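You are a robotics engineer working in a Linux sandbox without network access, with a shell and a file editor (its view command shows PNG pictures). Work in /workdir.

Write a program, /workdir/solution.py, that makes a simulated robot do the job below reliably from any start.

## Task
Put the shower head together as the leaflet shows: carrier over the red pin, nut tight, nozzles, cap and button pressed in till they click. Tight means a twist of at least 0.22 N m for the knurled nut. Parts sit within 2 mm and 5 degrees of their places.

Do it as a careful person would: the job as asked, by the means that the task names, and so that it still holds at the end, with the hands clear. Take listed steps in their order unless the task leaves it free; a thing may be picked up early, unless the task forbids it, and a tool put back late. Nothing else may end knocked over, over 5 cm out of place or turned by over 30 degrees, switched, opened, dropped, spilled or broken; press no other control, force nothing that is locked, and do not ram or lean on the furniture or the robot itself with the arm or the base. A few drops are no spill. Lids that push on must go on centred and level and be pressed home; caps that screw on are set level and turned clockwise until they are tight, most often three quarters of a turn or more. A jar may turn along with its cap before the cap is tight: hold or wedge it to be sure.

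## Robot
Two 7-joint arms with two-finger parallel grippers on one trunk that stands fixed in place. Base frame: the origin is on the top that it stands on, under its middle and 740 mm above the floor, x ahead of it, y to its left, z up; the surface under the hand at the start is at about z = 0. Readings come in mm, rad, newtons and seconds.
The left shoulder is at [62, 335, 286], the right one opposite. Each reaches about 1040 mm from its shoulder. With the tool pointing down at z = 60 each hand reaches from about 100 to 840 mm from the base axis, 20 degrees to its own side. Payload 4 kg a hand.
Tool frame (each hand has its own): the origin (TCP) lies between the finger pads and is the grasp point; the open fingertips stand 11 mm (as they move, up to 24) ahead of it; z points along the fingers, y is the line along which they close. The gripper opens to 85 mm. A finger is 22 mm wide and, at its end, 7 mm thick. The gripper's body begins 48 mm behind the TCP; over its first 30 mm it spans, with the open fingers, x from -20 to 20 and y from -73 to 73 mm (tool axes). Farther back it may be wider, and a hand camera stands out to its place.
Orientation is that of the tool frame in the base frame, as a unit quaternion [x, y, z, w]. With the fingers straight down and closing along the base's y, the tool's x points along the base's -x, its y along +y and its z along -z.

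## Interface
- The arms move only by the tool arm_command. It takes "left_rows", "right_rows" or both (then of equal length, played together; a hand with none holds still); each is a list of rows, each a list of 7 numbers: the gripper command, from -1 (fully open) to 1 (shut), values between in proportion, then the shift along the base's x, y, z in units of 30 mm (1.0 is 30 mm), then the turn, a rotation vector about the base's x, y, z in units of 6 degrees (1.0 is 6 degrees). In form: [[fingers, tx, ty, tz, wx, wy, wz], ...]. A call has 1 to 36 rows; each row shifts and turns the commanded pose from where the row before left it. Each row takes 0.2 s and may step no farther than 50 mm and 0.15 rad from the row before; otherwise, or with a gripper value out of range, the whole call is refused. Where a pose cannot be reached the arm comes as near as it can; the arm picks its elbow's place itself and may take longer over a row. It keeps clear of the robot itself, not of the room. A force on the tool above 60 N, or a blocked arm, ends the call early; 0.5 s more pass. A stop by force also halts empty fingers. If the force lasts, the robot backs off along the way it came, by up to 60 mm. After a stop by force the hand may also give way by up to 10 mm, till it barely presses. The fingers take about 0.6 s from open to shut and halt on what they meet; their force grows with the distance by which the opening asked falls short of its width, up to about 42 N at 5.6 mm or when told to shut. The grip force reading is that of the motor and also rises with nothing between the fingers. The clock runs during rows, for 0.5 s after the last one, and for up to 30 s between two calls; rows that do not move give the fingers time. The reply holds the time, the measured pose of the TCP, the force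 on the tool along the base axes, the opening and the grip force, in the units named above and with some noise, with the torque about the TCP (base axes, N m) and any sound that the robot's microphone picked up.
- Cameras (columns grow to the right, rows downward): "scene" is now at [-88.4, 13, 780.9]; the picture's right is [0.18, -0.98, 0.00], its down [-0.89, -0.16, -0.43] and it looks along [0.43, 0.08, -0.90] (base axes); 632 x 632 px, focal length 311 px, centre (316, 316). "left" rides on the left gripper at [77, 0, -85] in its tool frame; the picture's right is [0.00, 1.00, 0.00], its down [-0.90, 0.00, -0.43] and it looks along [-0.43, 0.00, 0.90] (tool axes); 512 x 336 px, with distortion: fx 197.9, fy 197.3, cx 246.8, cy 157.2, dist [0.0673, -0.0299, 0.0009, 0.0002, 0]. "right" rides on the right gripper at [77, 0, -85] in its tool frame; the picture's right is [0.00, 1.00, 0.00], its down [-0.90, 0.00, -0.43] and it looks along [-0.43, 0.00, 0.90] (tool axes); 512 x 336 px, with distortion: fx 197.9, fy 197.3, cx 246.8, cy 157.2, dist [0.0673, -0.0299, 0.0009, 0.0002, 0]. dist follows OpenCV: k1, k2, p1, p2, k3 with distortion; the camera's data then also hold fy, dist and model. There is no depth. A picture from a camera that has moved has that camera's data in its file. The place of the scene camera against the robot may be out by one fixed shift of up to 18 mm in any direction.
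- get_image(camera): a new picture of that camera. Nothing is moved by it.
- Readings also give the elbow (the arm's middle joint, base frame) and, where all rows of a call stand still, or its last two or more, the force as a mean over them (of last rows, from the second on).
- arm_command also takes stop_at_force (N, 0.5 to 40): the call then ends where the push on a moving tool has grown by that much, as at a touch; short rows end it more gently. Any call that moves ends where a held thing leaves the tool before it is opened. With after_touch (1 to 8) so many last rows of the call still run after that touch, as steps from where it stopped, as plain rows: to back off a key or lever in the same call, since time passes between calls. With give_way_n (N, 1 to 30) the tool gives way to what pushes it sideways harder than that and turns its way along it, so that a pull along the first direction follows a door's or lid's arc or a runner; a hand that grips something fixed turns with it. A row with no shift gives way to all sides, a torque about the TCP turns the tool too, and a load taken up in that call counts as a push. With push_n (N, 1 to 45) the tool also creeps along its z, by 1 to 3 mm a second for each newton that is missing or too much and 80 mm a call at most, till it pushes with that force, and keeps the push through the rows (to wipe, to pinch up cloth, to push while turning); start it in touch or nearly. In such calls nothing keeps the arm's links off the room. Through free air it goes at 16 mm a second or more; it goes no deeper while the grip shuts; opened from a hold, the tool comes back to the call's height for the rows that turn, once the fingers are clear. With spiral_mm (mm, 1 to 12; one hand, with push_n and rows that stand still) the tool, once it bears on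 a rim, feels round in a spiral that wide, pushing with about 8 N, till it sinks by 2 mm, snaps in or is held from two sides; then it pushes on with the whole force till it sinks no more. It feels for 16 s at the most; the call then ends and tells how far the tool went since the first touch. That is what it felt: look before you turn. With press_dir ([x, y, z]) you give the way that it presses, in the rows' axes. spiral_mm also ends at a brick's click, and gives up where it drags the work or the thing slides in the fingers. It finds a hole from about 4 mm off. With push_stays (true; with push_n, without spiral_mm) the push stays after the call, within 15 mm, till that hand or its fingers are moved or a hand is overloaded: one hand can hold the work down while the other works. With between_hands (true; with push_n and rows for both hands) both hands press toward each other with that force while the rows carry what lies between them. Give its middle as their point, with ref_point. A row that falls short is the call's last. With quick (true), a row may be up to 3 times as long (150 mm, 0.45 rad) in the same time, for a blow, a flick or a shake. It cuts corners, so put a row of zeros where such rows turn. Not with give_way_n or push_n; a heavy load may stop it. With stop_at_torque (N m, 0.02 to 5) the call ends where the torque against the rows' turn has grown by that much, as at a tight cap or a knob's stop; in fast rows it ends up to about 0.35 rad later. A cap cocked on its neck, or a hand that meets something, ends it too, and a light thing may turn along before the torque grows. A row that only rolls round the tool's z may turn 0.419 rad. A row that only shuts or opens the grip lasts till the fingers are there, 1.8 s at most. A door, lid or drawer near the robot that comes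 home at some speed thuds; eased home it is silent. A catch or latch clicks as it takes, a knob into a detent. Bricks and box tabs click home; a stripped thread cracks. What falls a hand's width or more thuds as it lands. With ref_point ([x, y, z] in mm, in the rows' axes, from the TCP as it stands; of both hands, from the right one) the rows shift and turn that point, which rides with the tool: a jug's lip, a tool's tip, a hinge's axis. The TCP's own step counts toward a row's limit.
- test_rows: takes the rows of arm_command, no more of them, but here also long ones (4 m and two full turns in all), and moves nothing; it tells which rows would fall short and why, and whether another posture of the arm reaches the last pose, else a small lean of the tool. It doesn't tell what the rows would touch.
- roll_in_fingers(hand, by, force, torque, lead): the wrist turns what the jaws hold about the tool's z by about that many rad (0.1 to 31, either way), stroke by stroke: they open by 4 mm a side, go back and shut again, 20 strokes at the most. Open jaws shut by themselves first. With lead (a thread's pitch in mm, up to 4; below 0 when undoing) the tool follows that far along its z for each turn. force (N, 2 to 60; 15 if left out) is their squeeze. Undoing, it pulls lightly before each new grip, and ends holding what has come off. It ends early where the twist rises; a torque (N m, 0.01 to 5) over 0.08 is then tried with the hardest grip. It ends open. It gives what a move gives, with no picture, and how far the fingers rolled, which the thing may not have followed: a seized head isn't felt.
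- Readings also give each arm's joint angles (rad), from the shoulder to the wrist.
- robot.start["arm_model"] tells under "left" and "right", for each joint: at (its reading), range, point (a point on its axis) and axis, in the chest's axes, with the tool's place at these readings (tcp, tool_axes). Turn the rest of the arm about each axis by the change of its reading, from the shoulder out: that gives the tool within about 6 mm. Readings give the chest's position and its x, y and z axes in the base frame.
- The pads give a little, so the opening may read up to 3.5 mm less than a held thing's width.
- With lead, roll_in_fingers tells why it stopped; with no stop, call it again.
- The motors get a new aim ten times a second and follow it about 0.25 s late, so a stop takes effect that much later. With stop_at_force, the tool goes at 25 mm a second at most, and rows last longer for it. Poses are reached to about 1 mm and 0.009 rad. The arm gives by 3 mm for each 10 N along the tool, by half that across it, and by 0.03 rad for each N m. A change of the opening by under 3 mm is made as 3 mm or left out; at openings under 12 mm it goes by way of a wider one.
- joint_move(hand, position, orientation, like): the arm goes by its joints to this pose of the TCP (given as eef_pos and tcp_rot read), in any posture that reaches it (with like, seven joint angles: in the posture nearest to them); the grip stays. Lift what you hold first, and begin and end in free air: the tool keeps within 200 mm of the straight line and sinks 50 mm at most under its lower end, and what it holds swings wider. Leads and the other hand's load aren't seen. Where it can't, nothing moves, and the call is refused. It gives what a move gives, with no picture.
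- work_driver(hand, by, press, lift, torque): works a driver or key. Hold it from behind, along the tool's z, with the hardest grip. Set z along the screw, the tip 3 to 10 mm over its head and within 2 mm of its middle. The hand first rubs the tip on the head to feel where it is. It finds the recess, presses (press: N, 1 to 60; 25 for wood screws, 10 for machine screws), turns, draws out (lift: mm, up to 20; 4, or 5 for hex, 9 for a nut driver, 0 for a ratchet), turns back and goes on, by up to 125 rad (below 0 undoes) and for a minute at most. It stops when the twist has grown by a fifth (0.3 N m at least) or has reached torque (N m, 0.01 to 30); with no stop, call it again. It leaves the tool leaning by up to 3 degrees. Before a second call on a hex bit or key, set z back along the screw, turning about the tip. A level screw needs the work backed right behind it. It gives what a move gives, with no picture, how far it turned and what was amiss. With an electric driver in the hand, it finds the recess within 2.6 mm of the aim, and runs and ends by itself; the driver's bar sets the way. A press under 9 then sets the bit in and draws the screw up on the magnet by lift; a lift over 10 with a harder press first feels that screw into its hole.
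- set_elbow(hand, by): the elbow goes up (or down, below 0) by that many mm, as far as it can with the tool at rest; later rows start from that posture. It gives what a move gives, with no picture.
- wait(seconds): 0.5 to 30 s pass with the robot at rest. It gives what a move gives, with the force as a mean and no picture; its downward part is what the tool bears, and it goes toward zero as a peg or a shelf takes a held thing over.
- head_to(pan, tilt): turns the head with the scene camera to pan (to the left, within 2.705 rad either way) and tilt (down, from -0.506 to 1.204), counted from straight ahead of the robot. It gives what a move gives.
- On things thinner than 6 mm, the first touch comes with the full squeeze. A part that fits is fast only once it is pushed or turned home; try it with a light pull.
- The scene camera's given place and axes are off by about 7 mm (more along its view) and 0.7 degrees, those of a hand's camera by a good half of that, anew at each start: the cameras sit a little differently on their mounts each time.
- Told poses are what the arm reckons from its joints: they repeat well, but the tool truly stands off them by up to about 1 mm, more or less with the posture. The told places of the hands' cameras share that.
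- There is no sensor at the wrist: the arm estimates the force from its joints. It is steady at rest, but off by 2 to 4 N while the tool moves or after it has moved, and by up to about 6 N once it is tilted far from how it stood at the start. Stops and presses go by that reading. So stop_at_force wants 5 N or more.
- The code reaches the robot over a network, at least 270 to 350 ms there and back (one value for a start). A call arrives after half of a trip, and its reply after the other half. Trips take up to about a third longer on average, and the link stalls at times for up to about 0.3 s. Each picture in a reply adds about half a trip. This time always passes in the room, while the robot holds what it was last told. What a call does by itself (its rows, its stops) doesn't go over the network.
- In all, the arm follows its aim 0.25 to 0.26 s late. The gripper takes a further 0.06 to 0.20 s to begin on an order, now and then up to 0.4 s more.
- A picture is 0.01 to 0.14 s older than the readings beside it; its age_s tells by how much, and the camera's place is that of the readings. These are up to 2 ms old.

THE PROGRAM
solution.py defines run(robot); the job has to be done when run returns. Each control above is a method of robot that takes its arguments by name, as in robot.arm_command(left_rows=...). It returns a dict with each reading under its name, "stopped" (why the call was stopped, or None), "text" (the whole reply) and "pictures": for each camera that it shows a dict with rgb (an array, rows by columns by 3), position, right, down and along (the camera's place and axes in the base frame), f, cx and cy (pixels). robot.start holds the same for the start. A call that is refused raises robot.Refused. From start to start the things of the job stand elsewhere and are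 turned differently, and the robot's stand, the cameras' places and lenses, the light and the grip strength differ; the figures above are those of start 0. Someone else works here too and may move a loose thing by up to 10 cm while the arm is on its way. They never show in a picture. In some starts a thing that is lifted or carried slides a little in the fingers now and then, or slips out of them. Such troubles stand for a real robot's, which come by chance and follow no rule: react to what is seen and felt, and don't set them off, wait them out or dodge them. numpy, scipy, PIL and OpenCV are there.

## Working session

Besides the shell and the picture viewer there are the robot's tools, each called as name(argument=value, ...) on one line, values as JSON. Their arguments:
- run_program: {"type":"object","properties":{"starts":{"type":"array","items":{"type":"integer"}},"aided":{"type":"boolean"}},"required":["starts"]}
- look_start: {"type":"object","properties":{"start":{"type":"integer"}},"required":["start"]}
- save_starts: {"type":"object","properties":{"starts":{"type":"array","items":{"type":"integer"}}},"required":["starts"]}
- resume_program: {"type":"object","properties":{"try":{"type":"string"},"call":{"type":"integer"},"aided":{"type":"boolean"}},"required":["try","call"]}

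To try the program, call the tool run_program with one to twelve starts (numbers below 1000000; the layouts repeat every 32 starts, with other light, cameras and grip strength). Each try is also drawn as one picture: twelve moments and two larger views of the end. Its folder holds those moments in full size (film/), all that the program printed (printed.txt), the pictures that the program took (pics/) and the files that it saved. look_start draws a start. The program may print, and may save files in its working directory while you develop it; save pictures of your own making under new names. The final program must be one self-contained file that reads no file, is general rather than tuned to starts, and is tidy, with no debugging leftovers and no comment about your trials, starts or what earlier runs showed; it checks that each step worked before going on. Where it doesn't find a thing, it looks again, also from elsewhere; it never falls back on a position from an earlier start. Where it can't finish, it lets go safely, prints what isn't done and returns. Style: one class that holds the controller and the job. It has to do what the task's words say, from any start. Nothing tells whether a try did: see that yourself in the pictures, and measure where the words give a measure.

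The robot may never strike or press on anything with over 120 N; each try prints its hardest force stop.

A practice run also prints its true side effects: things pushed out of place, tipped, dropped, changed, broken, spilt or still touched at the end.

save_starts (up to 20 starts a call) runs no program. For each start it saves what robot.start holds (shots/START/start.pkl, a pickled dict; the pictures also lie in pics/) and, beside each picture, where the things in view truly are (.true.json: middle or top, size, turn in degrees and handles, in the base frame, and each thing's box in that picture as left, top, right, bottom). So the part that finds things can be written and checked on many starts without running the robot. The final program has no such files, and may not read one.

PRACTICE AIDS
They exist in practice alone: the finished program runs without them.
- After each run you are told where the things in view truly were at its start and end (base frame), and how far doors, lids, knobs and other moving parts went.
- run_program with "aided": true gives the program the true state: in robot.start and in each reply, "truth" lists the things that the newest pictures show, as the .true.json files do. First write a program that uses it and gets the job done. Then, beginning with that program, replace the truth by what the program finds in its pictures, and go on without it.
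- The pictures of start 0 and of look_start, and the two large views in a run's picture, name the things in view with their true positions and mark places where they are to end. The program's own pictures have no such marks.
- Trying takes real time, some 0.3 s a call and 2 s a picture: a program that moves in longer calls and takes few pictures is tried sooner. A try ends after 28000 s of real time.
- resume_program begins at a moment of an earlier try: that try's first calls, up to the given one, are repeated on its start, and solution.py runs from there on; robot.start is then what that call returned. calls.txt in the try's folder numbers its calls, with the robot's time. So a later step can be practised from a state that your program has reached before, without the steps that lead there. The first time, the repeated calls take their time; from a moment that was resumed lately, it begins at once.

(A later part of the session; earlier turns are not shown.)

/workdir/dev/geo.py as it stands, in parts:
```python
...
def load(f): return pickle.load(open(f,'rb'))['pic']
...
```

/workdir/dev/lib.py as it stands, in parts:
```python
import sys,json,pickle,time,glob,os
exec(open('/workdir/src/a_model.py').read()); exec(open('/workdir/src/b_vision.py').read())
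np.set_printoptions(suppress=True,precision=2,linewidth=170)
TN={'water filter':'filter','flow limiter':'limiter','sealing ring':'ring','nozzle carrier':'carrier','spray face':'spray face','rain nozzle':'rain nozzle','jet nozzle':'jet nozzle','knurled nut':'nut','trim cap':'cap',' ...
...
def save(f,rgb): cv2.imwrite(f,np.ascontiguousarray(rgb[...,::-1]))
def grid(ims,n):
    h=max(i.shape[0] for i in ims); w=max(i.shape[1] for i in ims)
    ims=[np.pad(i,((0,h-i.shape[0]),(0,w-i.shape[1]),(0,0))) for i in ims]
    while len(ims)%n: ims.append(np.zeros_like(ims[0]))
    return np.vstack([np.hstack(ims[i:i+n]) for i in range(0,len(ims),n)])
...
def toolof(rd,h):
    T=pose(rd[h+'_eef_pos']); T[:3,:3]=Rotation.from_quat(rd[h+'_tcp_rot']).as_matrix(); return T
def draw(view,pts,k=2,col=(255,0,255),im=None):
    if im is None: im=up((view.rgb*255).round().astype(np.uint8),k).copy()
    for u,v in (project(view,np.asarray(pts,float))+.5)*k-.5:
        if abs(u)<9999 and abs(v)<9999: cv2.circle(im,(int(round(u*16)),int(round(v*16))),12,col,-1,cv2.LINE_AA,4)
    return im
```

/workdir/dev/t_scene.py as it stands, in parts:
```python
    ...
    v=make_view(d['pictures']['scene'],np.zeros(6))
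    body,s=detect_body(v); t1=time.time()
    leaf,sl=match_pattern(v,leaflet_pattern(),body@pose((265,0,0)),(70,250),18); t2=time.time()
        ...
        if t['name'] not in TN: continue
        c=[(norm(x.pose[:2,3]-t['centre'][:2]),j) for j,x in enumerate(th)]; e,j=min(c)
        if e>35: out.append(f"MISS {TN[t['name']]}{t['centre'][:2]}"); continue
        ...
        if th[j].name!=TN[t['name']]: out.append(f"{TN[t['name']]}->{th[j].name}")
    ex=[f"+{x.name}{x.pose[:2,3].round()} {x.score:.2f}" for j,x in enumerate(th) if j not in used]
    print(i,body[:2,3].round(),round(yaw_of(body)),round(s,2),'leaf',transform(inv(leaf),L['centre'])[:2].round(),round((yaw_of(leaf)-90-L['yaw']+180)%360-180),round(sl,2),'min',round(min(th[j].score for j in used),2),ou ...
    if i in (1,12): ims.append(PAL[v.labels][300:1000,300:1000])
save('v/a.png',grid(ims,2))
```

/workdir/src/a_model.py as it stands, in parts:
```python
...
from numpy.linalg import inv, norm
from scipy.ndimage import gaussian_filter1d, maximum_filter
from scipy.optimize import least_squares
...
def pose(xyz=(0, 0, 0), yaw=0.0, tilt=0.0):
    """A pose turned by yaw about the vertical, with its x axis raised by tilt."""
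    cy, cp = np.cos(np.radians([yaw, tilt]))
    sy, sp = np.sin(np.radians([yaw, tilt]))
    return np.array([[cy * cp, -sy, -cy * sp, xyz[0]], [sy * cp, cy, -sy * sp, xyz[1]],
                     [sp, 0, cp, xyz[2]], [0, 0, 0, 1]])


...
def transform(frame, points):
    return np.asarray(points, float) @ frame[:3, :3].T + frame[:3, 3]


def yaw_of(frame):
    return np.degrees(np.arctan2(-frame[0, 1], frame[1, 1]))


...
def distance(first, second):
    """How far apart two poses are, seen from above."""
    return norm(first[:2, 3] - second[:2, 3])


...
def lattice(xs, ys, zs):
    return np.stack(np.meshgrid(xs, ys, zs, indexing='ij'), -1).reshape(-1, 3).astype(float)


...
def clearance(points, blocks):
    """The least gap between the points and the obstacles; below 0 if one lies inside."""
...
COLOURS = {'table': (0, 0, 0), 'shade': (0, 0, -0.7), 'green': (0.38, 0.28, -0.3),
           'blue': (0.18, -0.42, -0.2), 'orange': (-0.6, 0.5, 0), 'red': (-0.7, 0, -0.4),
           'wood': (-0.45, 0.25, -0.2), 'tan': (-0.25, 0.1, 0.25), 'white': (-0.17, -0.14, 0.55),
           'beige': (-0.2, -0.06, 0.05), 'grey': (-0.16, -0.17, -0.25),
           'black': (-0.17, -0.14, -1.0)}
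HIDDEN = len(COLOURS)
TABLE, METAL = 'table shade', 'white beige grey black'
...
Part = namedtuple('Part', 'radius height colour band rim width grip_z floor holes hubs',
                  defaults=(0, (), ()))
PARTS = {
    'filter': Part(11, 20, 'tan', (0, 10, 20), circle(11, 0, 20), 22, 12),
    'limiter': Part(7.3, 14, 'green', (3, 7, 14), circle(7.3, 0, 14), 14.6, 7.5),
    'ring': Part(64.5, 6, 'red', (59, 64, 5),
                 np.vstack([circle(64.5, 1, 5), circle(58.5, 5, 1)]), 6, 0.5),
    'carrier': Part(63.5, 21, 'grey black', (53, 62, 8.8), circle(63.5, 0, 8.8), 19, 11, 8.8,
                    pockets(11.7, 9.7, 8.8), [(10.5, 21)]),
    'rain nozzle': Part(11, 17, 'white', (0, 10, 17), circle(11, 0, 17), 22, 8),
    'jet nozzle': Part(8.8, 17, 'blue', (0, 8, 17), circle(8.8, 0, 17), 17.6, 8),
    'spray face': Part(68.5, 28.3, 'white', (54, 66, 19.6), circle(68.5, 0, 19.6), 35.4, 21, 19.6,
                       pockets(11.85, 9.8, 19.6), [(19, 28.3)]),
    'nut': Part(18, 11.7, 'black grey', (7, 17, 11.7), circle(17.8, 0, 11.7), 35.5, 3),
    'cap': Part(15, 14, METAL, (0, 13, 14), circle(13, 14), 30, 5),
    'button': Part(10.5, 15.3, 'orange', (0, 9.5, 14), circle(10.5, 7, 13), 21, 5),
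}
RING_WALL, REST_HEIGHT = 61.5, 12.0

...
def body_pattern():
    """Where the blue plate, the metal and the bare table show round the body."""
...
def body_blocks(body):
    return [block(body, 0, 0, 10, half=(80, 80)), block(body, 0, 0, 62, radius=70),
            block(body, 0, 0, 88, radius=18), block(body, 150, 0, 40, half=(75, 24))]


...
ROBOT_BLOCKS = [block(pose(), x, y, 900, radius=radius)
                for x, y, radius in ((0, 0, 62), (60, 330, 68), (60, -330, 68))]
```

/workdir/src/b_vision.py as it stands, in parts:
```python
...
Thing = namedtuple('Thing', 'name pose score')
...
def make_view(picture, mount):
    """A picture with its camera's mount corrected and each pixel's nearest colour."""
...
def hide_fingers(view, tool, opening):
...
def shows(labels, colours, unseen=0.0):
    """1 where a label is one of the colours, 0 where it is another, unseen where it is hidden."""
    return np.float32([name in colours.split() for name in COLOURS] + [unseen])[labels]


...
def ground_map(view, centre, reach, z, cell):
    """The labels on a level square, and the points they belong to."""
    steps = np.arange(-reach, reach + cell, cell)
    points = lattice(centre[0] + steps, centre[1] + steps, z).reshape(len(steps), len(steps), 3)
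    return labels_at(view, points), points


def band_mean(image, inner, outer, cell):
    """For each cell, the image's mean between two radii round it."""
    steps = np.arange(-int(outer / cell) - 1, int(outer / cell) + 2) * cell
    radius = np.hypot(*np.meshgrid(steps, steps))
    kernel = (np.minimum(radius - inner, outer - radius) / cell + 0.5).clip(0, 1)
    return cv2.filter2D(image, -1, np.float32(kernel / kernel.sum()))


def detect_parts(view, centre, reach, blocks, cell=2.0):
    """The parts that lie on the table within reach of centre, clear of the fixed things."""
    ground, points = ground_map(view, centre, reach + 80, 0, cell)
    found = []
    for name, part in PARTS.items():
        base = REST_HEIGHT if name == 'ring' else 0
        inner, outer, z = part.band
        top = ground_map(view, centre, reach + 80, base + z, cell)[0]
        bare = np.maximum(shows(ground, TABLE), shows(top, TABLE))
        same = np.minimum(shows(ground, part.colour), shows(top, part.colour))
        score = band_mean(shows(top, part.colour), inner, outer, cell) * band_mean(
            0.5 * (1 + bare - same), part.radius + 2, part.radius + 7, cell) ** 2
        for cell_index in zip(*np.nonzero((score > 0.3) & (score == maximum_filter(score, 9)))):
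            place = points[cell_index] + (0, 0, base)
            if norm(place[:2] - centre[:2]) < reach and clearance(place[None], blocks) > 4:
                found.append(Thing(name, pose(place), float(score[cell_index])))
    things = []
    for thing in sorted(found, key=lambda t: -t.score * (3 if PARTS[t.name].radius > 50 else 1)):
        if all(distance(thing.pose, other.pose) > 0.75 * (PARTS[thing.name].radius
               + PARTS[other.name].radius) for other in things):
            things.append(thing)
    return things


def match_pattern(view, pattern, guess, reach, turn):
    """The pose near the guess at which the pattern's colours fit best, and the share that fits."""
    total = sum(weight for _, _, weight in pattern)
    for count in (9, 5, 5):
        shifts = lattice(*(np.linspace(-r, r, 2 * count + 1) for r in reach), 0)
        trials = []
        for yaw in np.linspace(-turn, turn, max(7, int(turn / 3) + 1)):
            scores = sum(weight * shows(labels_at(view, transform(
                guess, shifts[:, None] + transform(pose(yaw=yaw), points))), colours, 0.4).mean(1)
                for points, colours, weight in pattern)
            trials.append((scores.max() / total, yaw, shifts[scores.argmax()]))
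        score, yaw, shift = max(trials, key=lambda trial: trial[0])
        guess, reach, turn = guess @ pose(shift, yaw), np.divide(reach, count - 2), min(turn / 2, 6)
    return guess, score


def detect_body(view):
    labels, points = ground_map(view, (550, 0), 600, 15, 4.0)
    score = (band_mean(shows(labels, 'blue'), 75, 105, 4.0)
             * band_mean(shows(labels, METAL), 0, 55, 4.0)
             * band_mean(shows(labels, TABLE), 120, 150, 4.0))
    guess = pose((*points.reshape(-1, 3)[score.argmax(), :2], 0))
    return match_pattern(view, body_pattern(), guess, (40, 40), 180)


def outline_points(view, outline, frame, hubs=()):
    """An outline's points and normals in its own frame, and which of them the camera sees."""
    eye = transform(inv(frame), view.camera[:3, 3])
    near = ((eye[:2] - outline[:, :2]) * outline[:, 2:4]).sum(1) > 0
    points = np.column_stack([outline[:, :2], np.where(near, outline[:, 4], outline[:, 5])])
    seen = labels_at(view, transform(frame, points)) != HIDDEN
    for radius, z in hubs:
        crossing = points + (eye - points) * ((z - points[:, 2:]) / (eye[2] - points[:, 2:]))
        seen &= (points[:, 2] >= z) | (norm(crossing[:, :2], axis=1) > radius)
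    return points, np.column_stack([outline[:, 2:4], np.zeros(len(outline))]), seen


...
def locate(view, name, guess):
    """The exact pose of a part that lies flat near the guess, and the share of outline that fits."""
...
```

View /workdir/v/a.png

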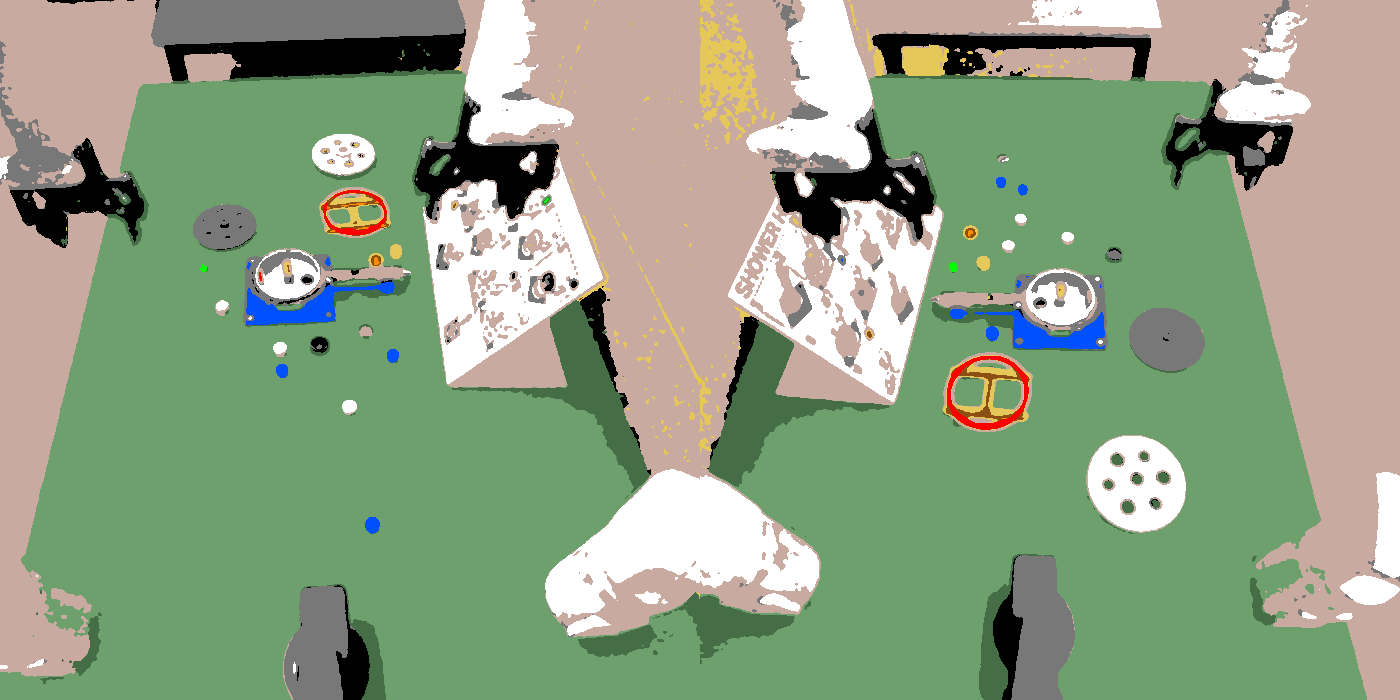

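```bash
cd /workdir && python3 - <<'E'
s=open('src/b_vision.py').read()
old=s[s.index("        bare = np.maximum(shows(ground, TABLE)"):s.index("        for cell_index in zip(")]
new='''        bare = np.maximum(shows(ground, TABLE, 0.6), shows(top, TABLE, 0.6))
        alone = (band_mean(bare, outer + 2.5, outer + 6.5, cell) - 0.5).clip(0) / 0.5
        score = band_mean(shows(top, part.colour), inner, outer, cell) * np.sqrt(alone)
        score *= 0.85 if name == 'cap' else 1.0
'''
s=s.replace(old,new).replace("(score > 0.3)","(score > 0.4)")
old=s[s.index("def detect_body"):s.index("def outline_points")]
new='''def detect_body(view, centre, reach):
    """The body's pose within reach of centre, and the share of its pattern that fits."""
    labels, points = ground_map(view, centre, reach + 150, 15, 4.0)
    score = (band_mean(shows(labels, 'blue'), 75, 105, 4.0)
             * band_mean(shows(labels, METAL), 0, 55, 4.0)
             * band_mean(shows(labels, TABLE, 0.5), 120, 150, 4.0))
    guess = pose((*points.reshape(-1, 3)[score.argmax(), :2], 0))
    return match_pattern(view, body_pattern(), guess, (40, 40), 180)


'''
s=s.replace(old,new)
open('src/b_vision.py','w').write(s)
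s=open('src/a_model.py').read()
s=s.replace("Part(10.5, 15.3, 'orange',","Part(10.5, 15.3, 'orange wood',").replace("Part(15, 14, METAL,","Part(15, 14, METAL + ' tan',")
s=s.replace("(0, 10, 20), circle","(0, 10.5, 20), circle").replace("(0, 10, 17), circle","(0, 10.5, 17), circle").replace("(0, 8, 17)","(0, 8.5, 17)").replace("(0, 9.5, 14)","(0, 10, 14)").replace("(54, 66, 19.6)","(54, 68, 19.6)").replace("(53, 62, 8.8)","(53, 63, 8.8)").replace("(7, 17, 11.7)","(7, 17.5, 11.7)")
open('src/a_model.py','w').write(s)
s=open('dev/t_scene.py').read()
s=s.replace("detect_body(v);","detect_body(v,(550,0),450); body=pose(body[:3,3],{1:-90,5:-90,8:-90,15:-90,12:90}.get(i,0));").replace("e>35","e>55").replace("""ex=[f"+{x.name}{x.pose[:2,3].round()} {x.score:.2f}" """,'''ex=[f"{x.name[:4]}{x.score:.1f}" ''')
open('dev/t_scene.py','w').write(s)
E
python3 dev/t_scene.py | tr -d "'"
cat > dev/t_hand.py <<'E'
exec(open('/workdir/dev/lib.py').read())
E={h:np.load(f'dev/e_{h}.npy') for h in ('left','right')}
for h in E: E[h][3:]*=0.573
E['left'][:3]-=1.5*np.array([0,-.43,.903])
def V(f,h):
    d=pickle.load(open(f,'rb')); v=make_view(d['pic'],E[h]); hide_fingers(v,toolof(d['rd'],h),d['rd'][h+'_gripper_width']); return v
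if __name__=='__main__':
  body=pose((314,50,0)); B=body_blocks(body)+ROBOT_BLOCKS
  ims=[]
  for n,h,name in [('cap','right','cap'),('filter','right','filter'),('jet','right','jet nozzle'),('nut','right','nut'),('lim','right','limiter'),('rain','right','rain nozzle'),('but','left','button'),('face','left','spray face'),('ring','left','ring'),('car','left','carrier')]:
    for k in (0,1):
        v=V(f'runs/003_start0/{n}{k}.pkl',h); c=v.camera[:3,3]
        th=detect_parts(v,c,1.1*c[2],B); t=[x for x in th if x.name==name]
        s=''
        if t:
            t=min(t,key=lambda x:norm(x.pose[:2,3]-c[:2])); f,q=locate(v,name,t.pose); s=f'{t.pose[:2,3]} {f[:2,3]} {yaw_of(f):.1f} q{q:.2f}'
        print(n,k,round(c[2]),s,' '.join(f'{x.name[:4]}{x.score:.1f}' for x in th))
  for k in (0,1,4,8):
    v=V(f'runs/004_start0/bodyright{k}.pkl','right'); b,s=detect_body(v,(330,40),60); print(b[:2,3],yaw_of(b),s)
  for f,h in [('004_start0/handle1','right'),('007_start0/noz1_above','right'),('009_start0/face_held','left'),('006_start0/ring_above','left')]:
    v=V(f'runs/{f}.pkl',h); im=(v.rgb*255).astype(np.uint8); m=v.labels[::2,::2]==HIDDEN; im[m]=im[m]//2+(90,0,90)
    if 'handle' in f: im=draw(v,transform(pose((313.4,50.6,0)),lattice(np.arange(80,240,10),(-24,24),20)),1,im=im)
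    ims.append(im)
  save('v/a.png',grid(ims,2))
E
python3 dev/t_hand.py
```

```text
0 [318.  43.] 0 0.95 leaf [97.  4.] -3 0.91 min 0.45 [nut->cap] [cap0.5, rain0.5, cap0.5, rain0.5, cap0.5, cap0.4, cap0.4, cap0.4, cap0.4, rain0.4, rain0.4, cap0.4, rain0.4] [0.61 0.03 0.67]
1 [583.  30.] -90 0.78 leaf [97. 52.] 2 0.86 min 0.44 [ring->filter, nut->cap, button->filter] [rain0.7, rain0.6, rain0.6, nut0.5, cap0.5, butt0.4, cap0.4, cap0.4, cap0.4, cap0.4] 
2 [325.   6.] 0 0.9 leaf [ 80. -11.] -1 0.92 min 0.45 [ring->filter, nut->cap] [jet 1.0, limi1.0, cap0.5, cap0.5, rain0.5, cap0.5, rain0.5, rain0.5] 
3 [321.  54.] 0 0.93 leaf [100.  -3.] -4 0.91 min 0.63 [ring->filter, nut->cap] [nut0.5, cap0.5, rain0.5, rain0.5, cap0.4, cap0.4, cap0.4] 
4 [319.   4.] 0 0.93 leaf [ 91. -16.] 1 0.92 min 0.44 [ring->filter, nut->cap] [cap0.6, cap0.5, cap0.5, cap0.5, cap0.5, rain0.4, cap0.4, rain0.4, rain0.4, rain0.4, rain0.4, rain0.4] 
5 [641.  40.] -90 0.71 leaf [100. -24.] 1 0.91 min 0.42 [MISS ring[763.0, -105.0], carrier->cap, spray face->rain nozzle, nut->cap, button->rain nozzle] [carr0.9, spra0.9, jet 0.7, rain0.7, butt0.7, nut0.7, nut0.7, rain0.7, jet 0.6, jet 0.6, jet 0.6, jet 0.6, jet 0.6, cap0.6, nut0.5, nut0.5, cap0.5, cap0.5, cap0.5, cap0.5, filt0.5, nut0.5, cap0.4, filt0.4, filt0.4, cap0.4, cap0.4, cap0.4, cap0.4] 
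6 [321. 107.] 0 0.95 leaf [97. -1.] 0 0.92 min 0.4 [ring->button, nut->cap] [cap0.6, cap0.6, cap0.6, rain0.5, cap0.5, cap0.5, cap0.5, nut0.5, rain0.5, cap0.5, cap0.4, rain0.4] 
7 [332.   8.] 0 0.91 leaf [79. -7.] -2 0.91 min 0.63 [ring->filter, nut->cap] [cap0.6, cap0.6, cap0.5, cap0.5, cap0.4, filt0.4, rain0.4, rain0.4] 
8 [620.  38.] -90 0.73 leaf [ 99. -13.] 2 0.87 min 0.62 [MISS ring[776.0, -69.0], nut->cap] [rain0.8, nut0.7, rain0.6, cap0.6, rain0.5, cap0.5, nut0.5, nut0.4, cap0.4, cap0.4] 
9 [339.  64.] 0 0.93 leaf [ 75. -12.] -3 0.92 min 0.5 [MISS ring[451.0, 234.0], spray face->rain nozzle] [spra0.8, cap0.5, cap0.5, rain0.5, cap0.5, rain0.4, rain0.4, jet 0.4] 
10 [271.  92.] 0 0.91 leaf [96.  7.] -3 0.93 min 0.7 [MISS ring[398.0, 277.0], nut->cap] [cap0.4, rain0.4, cap0.4, cap0.4, rain0.4] 
11 [298. 101.] 0 0.94 leaf [118.  -1.] -2 0.93 min 0.55 [nut->cap] [cap0.6, cap0.5, cap0.5, cap0.4, cap0.4, cap0.4] 
12 [491. -34.] 90 0.76 leaf [99. -9.] -3 0.9 min 0.62 [MISS ring[334.0, 78.0], nut->cap] [jet 0.8, nut0.6, nut0.6, cap0.5, cap0.5, nut0.5, nut0.4] 
13 [324.  58.] 0 0.93 leaf [ 90. -14.] -2 0.9 min 0.41 [ring->button, nut->cap] [cap0.6, cap0.6, cap0.5, cap0.5, cap0.5, cap0.5, jet 0.4, rain0.4, rain0.4] 
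14 [345. 151.] 0 0.9 leaf [65. -2.] -2 0.91 min 0.54 [ring->filter, MISS spray face[247.0, 531.0], jet nozzle->limiter, nut->cap] [jet 1.0, cap0.6, cap0.5, cap0.5, cap0.5, cap0.5, cap0.5, jet 0.4, cap0.4] 
15 [604.  19.] -90 0.73 leaf [84. 26.] 2 0.88 min 0.46 [ring->button, nut->cap] [rain0.7, rain0.6, jet 0.6, jet 0.6, jet 0.6, jet 0.6, cap0.5, cap0.5, cap0.5, cap0.5, cap0.5, nut0.5, cap0.4, cap0.4, nut0.4, cap0.4, cap0.4, cap0.4] Traceback (most recent call last):
  File "/workdir/dev/t_hand.py", line 12, in <module>
    v=V(f'runs/003_start0/{n}{k}.pkl',h); c=v.camera[:3,3]
  File "/workdir/dev/t_hand.py", line 6, in V
    d=pickle.load(open(f,'rb')); v=make_view(d['pic'],E[h]); hide_fingers(v,toolof(d['rd'],h),d['rd'][h+'_gripper_width']); return v
                                                                            ~~~~~~^^^^^^^^^^^
  File "<string>", line 14, in toolof
KeyError: 'right_eef_pos'
```

View /workdir/v/a.png

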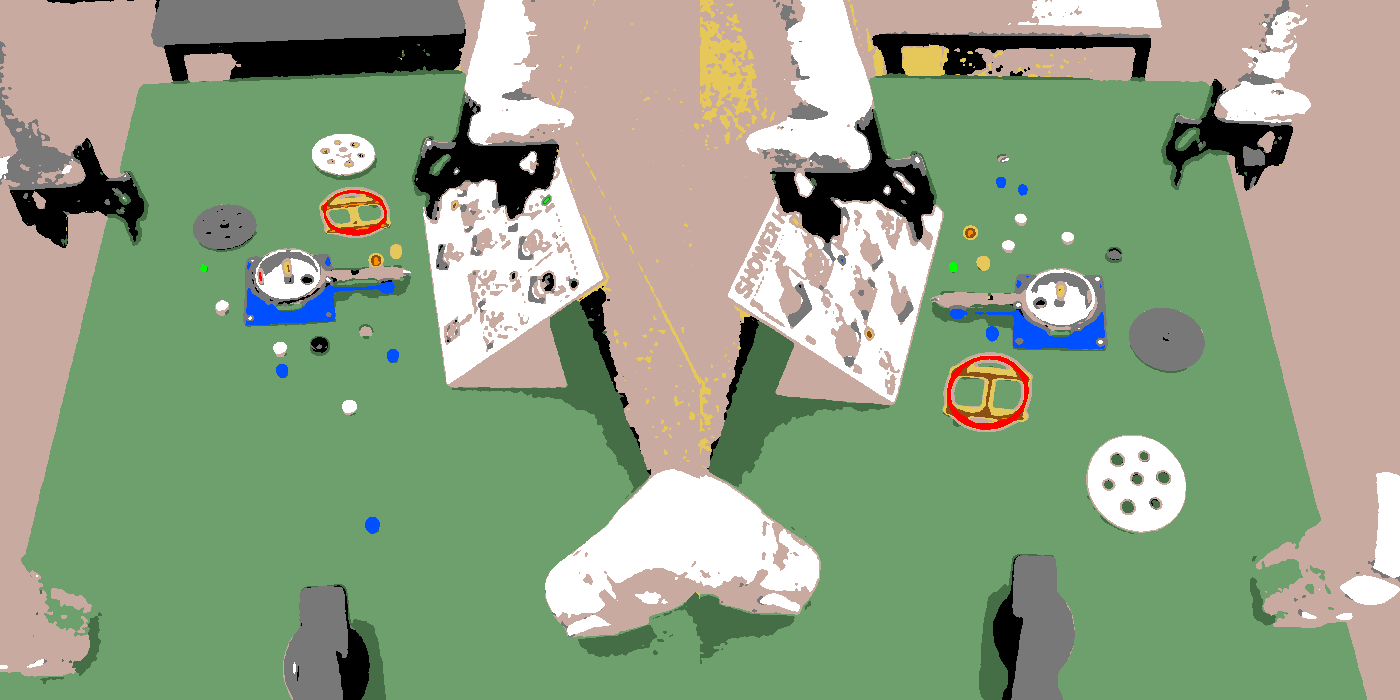

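```bash
cd /workdir && rm -f v/*.png && python3 - <<'E'
s=open('src/b_vision.py').read()
old=s[s.index("def detect_parts"):s.index("def match_pattern")]
new='''def detect_discs(view, centre, reach, cell=2.0):
    """The ring, the carrier and the spray face, each as a band of its colour."""
    things = []
    for name in DISCS:
        part = PARTS[name]
        base = REST_HEIGHT if name == 'ring' else 0
        inner, outer, z = part.band
        labels, points = ground_map(view, centre, reach + 80, base + z, cell)
        score = band_mean(shows(labels, part.colour, 0.3), inner, outer, cell) * (
            band_mean(shows(labels, TABLE, 0.5), outer + 8, outer + 16, cell) / 0.7).clip(0, 1) ** 2
        place = points.reshape(-1, 3)[score.argmax()]
        if score.max() > 0.4 and norm(place[:2] - centre[:2]) < reach:
            things.append(Thing(name, pose((*place[:2], base)), float(score.max())))
    return things


def name_blob(labels, width):
    """Which small part a blob is, by its colours and its width."""
    for name, least in (('limiter', 0.25), ('jet nozzle', 0.25), ('button', 0.2), ('filter', 0.5)):
        if shows(labels, PARTS[name].colour).mean() > least and width < 34:
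            return name
    if shows(labels, 'white').mean() > 0.35 and width < 29:
        return 'rain nozzle'
    return 'nut' if shows(labels, 'black grey').mean() > 0.7 and width > 32 else 'cap'


def detect_small_parts(view, centre, reach, cell=1.5):
    """The small parts, each as an island in the table's colour."""
    labels, points = ground_map(view, centre, reach + 40, 9, cell)
    count, islands, boxes, _ = cv2.connectedComponentsWithStats(np.uint8(1 - shows(labels, TABLE)))
    things = []
    for index in range(1, count):
        if boxes[index, 2:4].max() * cell > 70 or boxes[index, 4] * cell ** 2 < 110:
            continue
        area, colours = points[islands == index], labels[islands == index]
        sight = area.mean(0) - view.camera[:3, 3]
        frame = pose(yaw=np.degrees(np.arctan2(sight[1], sight[0])))
        local = area @ frame[:3, :3]
        place = transform(frame, (local.min(0) + local.max(0)) / 2) * (1, 1, 0)
        width = np.ptp(local[:, 1]) + cell - norm(sight) / view.lens[0]
        fill = len(area) * cell ** 2 / np.prod(np.ptp(local[:, :2], axis=0) + cell)
        if norm(place[:2] - centre[:2]) < reach and 9 < width < 48 and HIDDEN not in colours:
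            things.append(Thing(name_blob(colours, width), pose(place), float(fill)))
    return things


def detect_parts(view, centre, reach, blocks):
    """The parts that lie within reach of centre, clear of the fixed things."""
    discs = detect_discs(view, centre, reach)
    small = [thing for thing in detect_small_parts(view, centre, reach)
             if all(distance(thing.pose, disc.pose) > 66 for disc in discs)]
    return [thing for thing in discs + small if clearance(thing.pose[None, :3, 3], blocks) > 0]


'''
s=s.replace(old,new).replace("from scipy.ndimage import gaussian_filter1d, maximum_filter","from scipy.ndimage import gaussian_filter1d")
open('src/b_vision.py','w').write(s)
s=open('src/a_model.py').read()
s=s.replace(", maximum_filter","").replace("RING_WALL, REST_HEIGHT","DISCS = ('ring', 'carrier', 'spray face')\nRING_WALL, REST_HEIGHT")
open('src/a_model.py','w').write(s)
s=open('dev/t_scene.py').read()
s=s.replace("    if i in (1,12)","    if 0 and i in (1,12)").replace("save('v/a.png',grid(ims,2))","").replace("c=[(norm(x.pose[:2,3]-t['centre'][:2]),j)","c=[(norm(x.pose[:2,3]-t['centre'][:2])-25*(x.name==TN[t['name']]),j)").replace("e>55","e>40")
open('dev/t_scene.py','w').write(s)
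s=open('dev/t_hand.py').read()
s=s.replace("hide_fingers(v,toolof(d['rd'],h),d['rd'][h+'_gripper_width']); return v","\n    if h+'_eef_pos' in d['rd']: hide_fingers(v,toolof(d['rd'],h),d['rd'][h+'_gripper_width'])\n    return v")
open('dev/t_hand.py','w').write(s)
E
python3 dev/t_scene.py | tr -d "'"; python3 dev/t_hand.py
```

```text
0 [318.  43.] 0 0.95 leaf [97.  4.] -3 0.91 min 0.71 [nut->cap] [] [0.67 0.03 0.27]
1 [583.  30.] -90 0.78 leaf [97. 52.] 2 0.86 min 0.59 [nut->cap, MISS button[653.0, -129.0]] [] 
2 [325.   6.] 0 0.9 leaf [ 80. -11.] -1 0.92 min 0.68 [nut->cap] [limi0.6] 
3 [321.  54.] 0 0.93 leaf [100.  -3.] -4 0.91 min 0.66 [nut->cap] [] 
4 [319.   4.] 0 0.93 leaf [ 91. -16.] 1 0.92 min 0.7 [nut->cap] [] 
5 [641.  40.] -90 0.71 leaf [100. -24.] 1 0.91 min 0.67 [MISS ring[763.0, -105.0], nut->cap] [] 
6 [321. 107.] 0 0.95 leaf [97. -1.] 0 0.92 min 0.66 [nut->cap] [] 
7 [332.   8.] 0 0.91 leaf [79. -7.] -2 0.91 min 0.67 [MISS jet nozzle[212.0, 26.0], nut->cap] [] 
8 [620.  38.] -90 0.73 leaf [ 99. -13.] 2 0.87 min 0.66 [MISS ring[776.0, -69.0], nut->cap] [] 
9 [339.  64.] 0 0.93 leaf [ 75. -12.] -3 0.92 min 0.7 [nut->cap] [] 
10 [271.  92.] 0 0.91 leaf [96.  7.] -3 0.93 min 0.69 [nut->cap] [] 
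11 [298. 101.] 0 0.94 leaf [118.  -1.] -2 0.93 min 0.64 [nut->cap, button->jet nozzle] [] 
12 [491. -34.] 90 0.76 leaf [99. -9.] -3 0.9 min 0.68 [nut->cap] [] 
13 [324.  58.] 0 0.93 leaf [ 90. -14.] -2 0.9 min 0.66 [nut->cap] [] 
14 [345. 151.] 0 0.9 leaf [65. -2.] -2 0.91 min 0.57 [nut->cap] [] 
15 [604.  19.] -90 0.73 leaf [84. 26.] 2 0.88 min 0.46 [nut->cap] [] 
cap 0 138 [500.92 -72.78] [499.49 -73.2 ] -0.0 q0.96 jet 0.7 cap0.8
cap 1 139 [497.21 -72.2 ] [498.23 -73.  ] -0.0 q0.96 cap0.7
filter 0 139 [ 387.56 -268.77] [ 385.09 -268.64] -0.0 q1.00 nut0.6 jet 0.7 filt0.8
filter 1 139 [ 385.15 -269.32] [ 384.11 -269.03] -0.0 q1.00 filt0.7
jet 0 138 [ 319.31 -225.02] [ 318.85 -224.69] -0.0 q0.91 rain0.8 jet 0.8 limi0.8 nut0.7 jet 0.8
jet 1 139 [ 319.21 -225.39] [ 317.94 -225.  ] -0.0 q0.68 nut0.7 jet 0.7
nut 0 139 [ 322.52 -135.89] [ 322.98 -135.74] -0.0 q1.00 rain0.8 limi0.7 nut0.7 jet 0.8
nut 1 139 [ 322.47 -136.24] [ 322.37 -136.02] -0.0 q1.00 nut0.7 jet 0.7
lim 0 139 [ 270.71 -101.38] [ 270.67 -101.61] -0.0 q1.00 rain0.8 limi0.8 nut0.7
lim 1 139 [ 270.34 -102.44] [ 269.53 -102.51] -0.0 q0.70 limi0.7 nut0.7 jet 0.8
rain 0 139 [ 172.69 -162.37] [ 172.85 -163.43] -0.0 q0.80 rain0.7 rain0.7 jet 0.8 limi0.8 cap0.6 jet 0.8
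rain 1 138 [ 242.81 -209.27] [ 242.07 -209.08] -0.0 q0.92 rain0.7 jet 0.8 limi0.7 jet 0.7
but 0 137 [150.64  91.83] [149.38  91.79] -0.0 q0.67 butt0.8
but 1 147 [149.64  91.48] [149.51  91.75] -0.0 q1.00 butt0.7
face 0 137 [469.26 471.8 ] [470.09 471.06] 98.0 q0.93 spra0.9
face 1 147 [469.26 470.01] [470.1  471.02] 98.0 q0.98 spra0.8
ring 0 137 [441.45 236.68] [441.11 236.6 ] -0.0 q0.50 ring1.0
ring 1 148 [441.   237.84] [441.14 237.04] -0.0 q0.72 ring0.8
car 0 159 [249.03 244.12] [249.47 244.62] 24.2 q0.93 carr1.0
car 1 146 [250.44 245.89] [249.48 245.14] -95.9 q0.74 carr0.8
[311.62  52.41] -1.0 0.8528889
[309.71  52.92] -0.0 0.7620505
[312.06  47.78] -0.0 0.8718687
[317.02  49.62] -0.0 0.8583334
```

```bash
cd /workdir && cat > dev/t_blob.py <<'E'
exec(open('/workdir/dev/lib.py').read())
import collections
S=collections.defaultdict(list); nb=name_blob
def name_blob(l,w): return (nb(l,w),w,np.bincount(l,minlength=13)/len(l))
for i in range(16):
    d=pickle.load(open(f'shots/{i}/start.pkl','rb'))
    for cam in ('scene','left','right'):
        v=make_view(d['pictures'][cam],np.zeros(6)); c=v.camera[:3,3]
        th=detect_small_parts(v,*(((550,0),600) if cam=='scene' else (c,1.1*c[2])))
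        for t in json.load(open(f'shots/{i}/pics/000_{cam}.true.json'))['things']:
            if t['name'] in TN and th and TN[t['name']] not in DISCS:
                x=min(th,key=lambda x:norm(x.pose[:2,3]-t['centre'][:2]))
                if norm(x.pose[:2,3]-t['centre'][:2])<(40 if cam=='scene' else 18): S[TN[t['name']],cam=='scene'].append(x.name)
for k in sorted(S):
    a=S[k]; m=np.array([x[2] for x in a])
    print(k,len(a),'wrong',[x[0] for x in a if x[0]!=k[0]][:3],np.percentile([x[1] for x in a],[0,10,50,90,100]).round(),' '.join(f'{n}:{np.percentile(m[:,j],10):.2f}-{np.percentile(m[:,j],90):.2f}' for j,n in enumerate(COLOURS) if np.percentile(m[:,j],90)>.1))
E
python3 dev/t_blob.py | tr -d "'"
```

```text
(button, False) 18 wrong [] [22. 23. 25. 26. 27.] orange:0.36-0.54 wood:0.22-0.29 tan:0.21-0.31
(button, True) 15 wrong [rain nozzle, jet nozzle] [20. 23. 27. 28. 29.] orange:0.00-0.40 wood:0.09-0.42 tan:0.11-0.42 beige:0.00-0.13
(cap, False) 24 wrong [] [24. 26. 27. 29. 30.] beige:0.94-1.00
(cap, True) 16 wrong [] [19. 21. 26. 27. 28.] white:0.00-0.15 beige:0.57-1.00 grey:0.00-0.20
(filter, False) 24 wrong [] [21. 22. 23. 25. 25.] tan:0.87-0.98 beige:0.02-0.13
(filter, True) 16 wrong [] [21. 21. 23. 24. 25.] tan:0.87-0.98 beige:0.02-0.13
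(jet nozzle, False) 48 wrong [] [17. 18. 19. 20. 20.] blue:0.97-1.00
(jet nozzle, True) 46 wrong [limiter] [14. 17. 19. 20. 21.] blue:0.97-1.00
(limiter, False) 21 wrong [] [ 9. 13. 14. 15. 16.] green:1.00-1.00
(limiter, True) 15 wrong [] [10. 10. 14. 16. 17.] green:1.00-1.00
(nut, False) 18 wrong [cap, cap, cap] [28. 31. 33. 35. 35.] grey:0.00-0.86 black:0.14-1.00
(nut, True) 16 wrong [cap, cap, cap] [20. 24. 27. 30. 31.] grey:0.04-0.46 black:0.54-0.96
(rain nozzle, False) 42 wrong [] [20. 22. 22. 24. 25.] white:0.64-0.86 beige:0.14-0.36
(rain nozzle, True) 48 wrong [] [20. 21. 23. 24. 25.] white:0.68-0.81 beige:0.19-0.32
```

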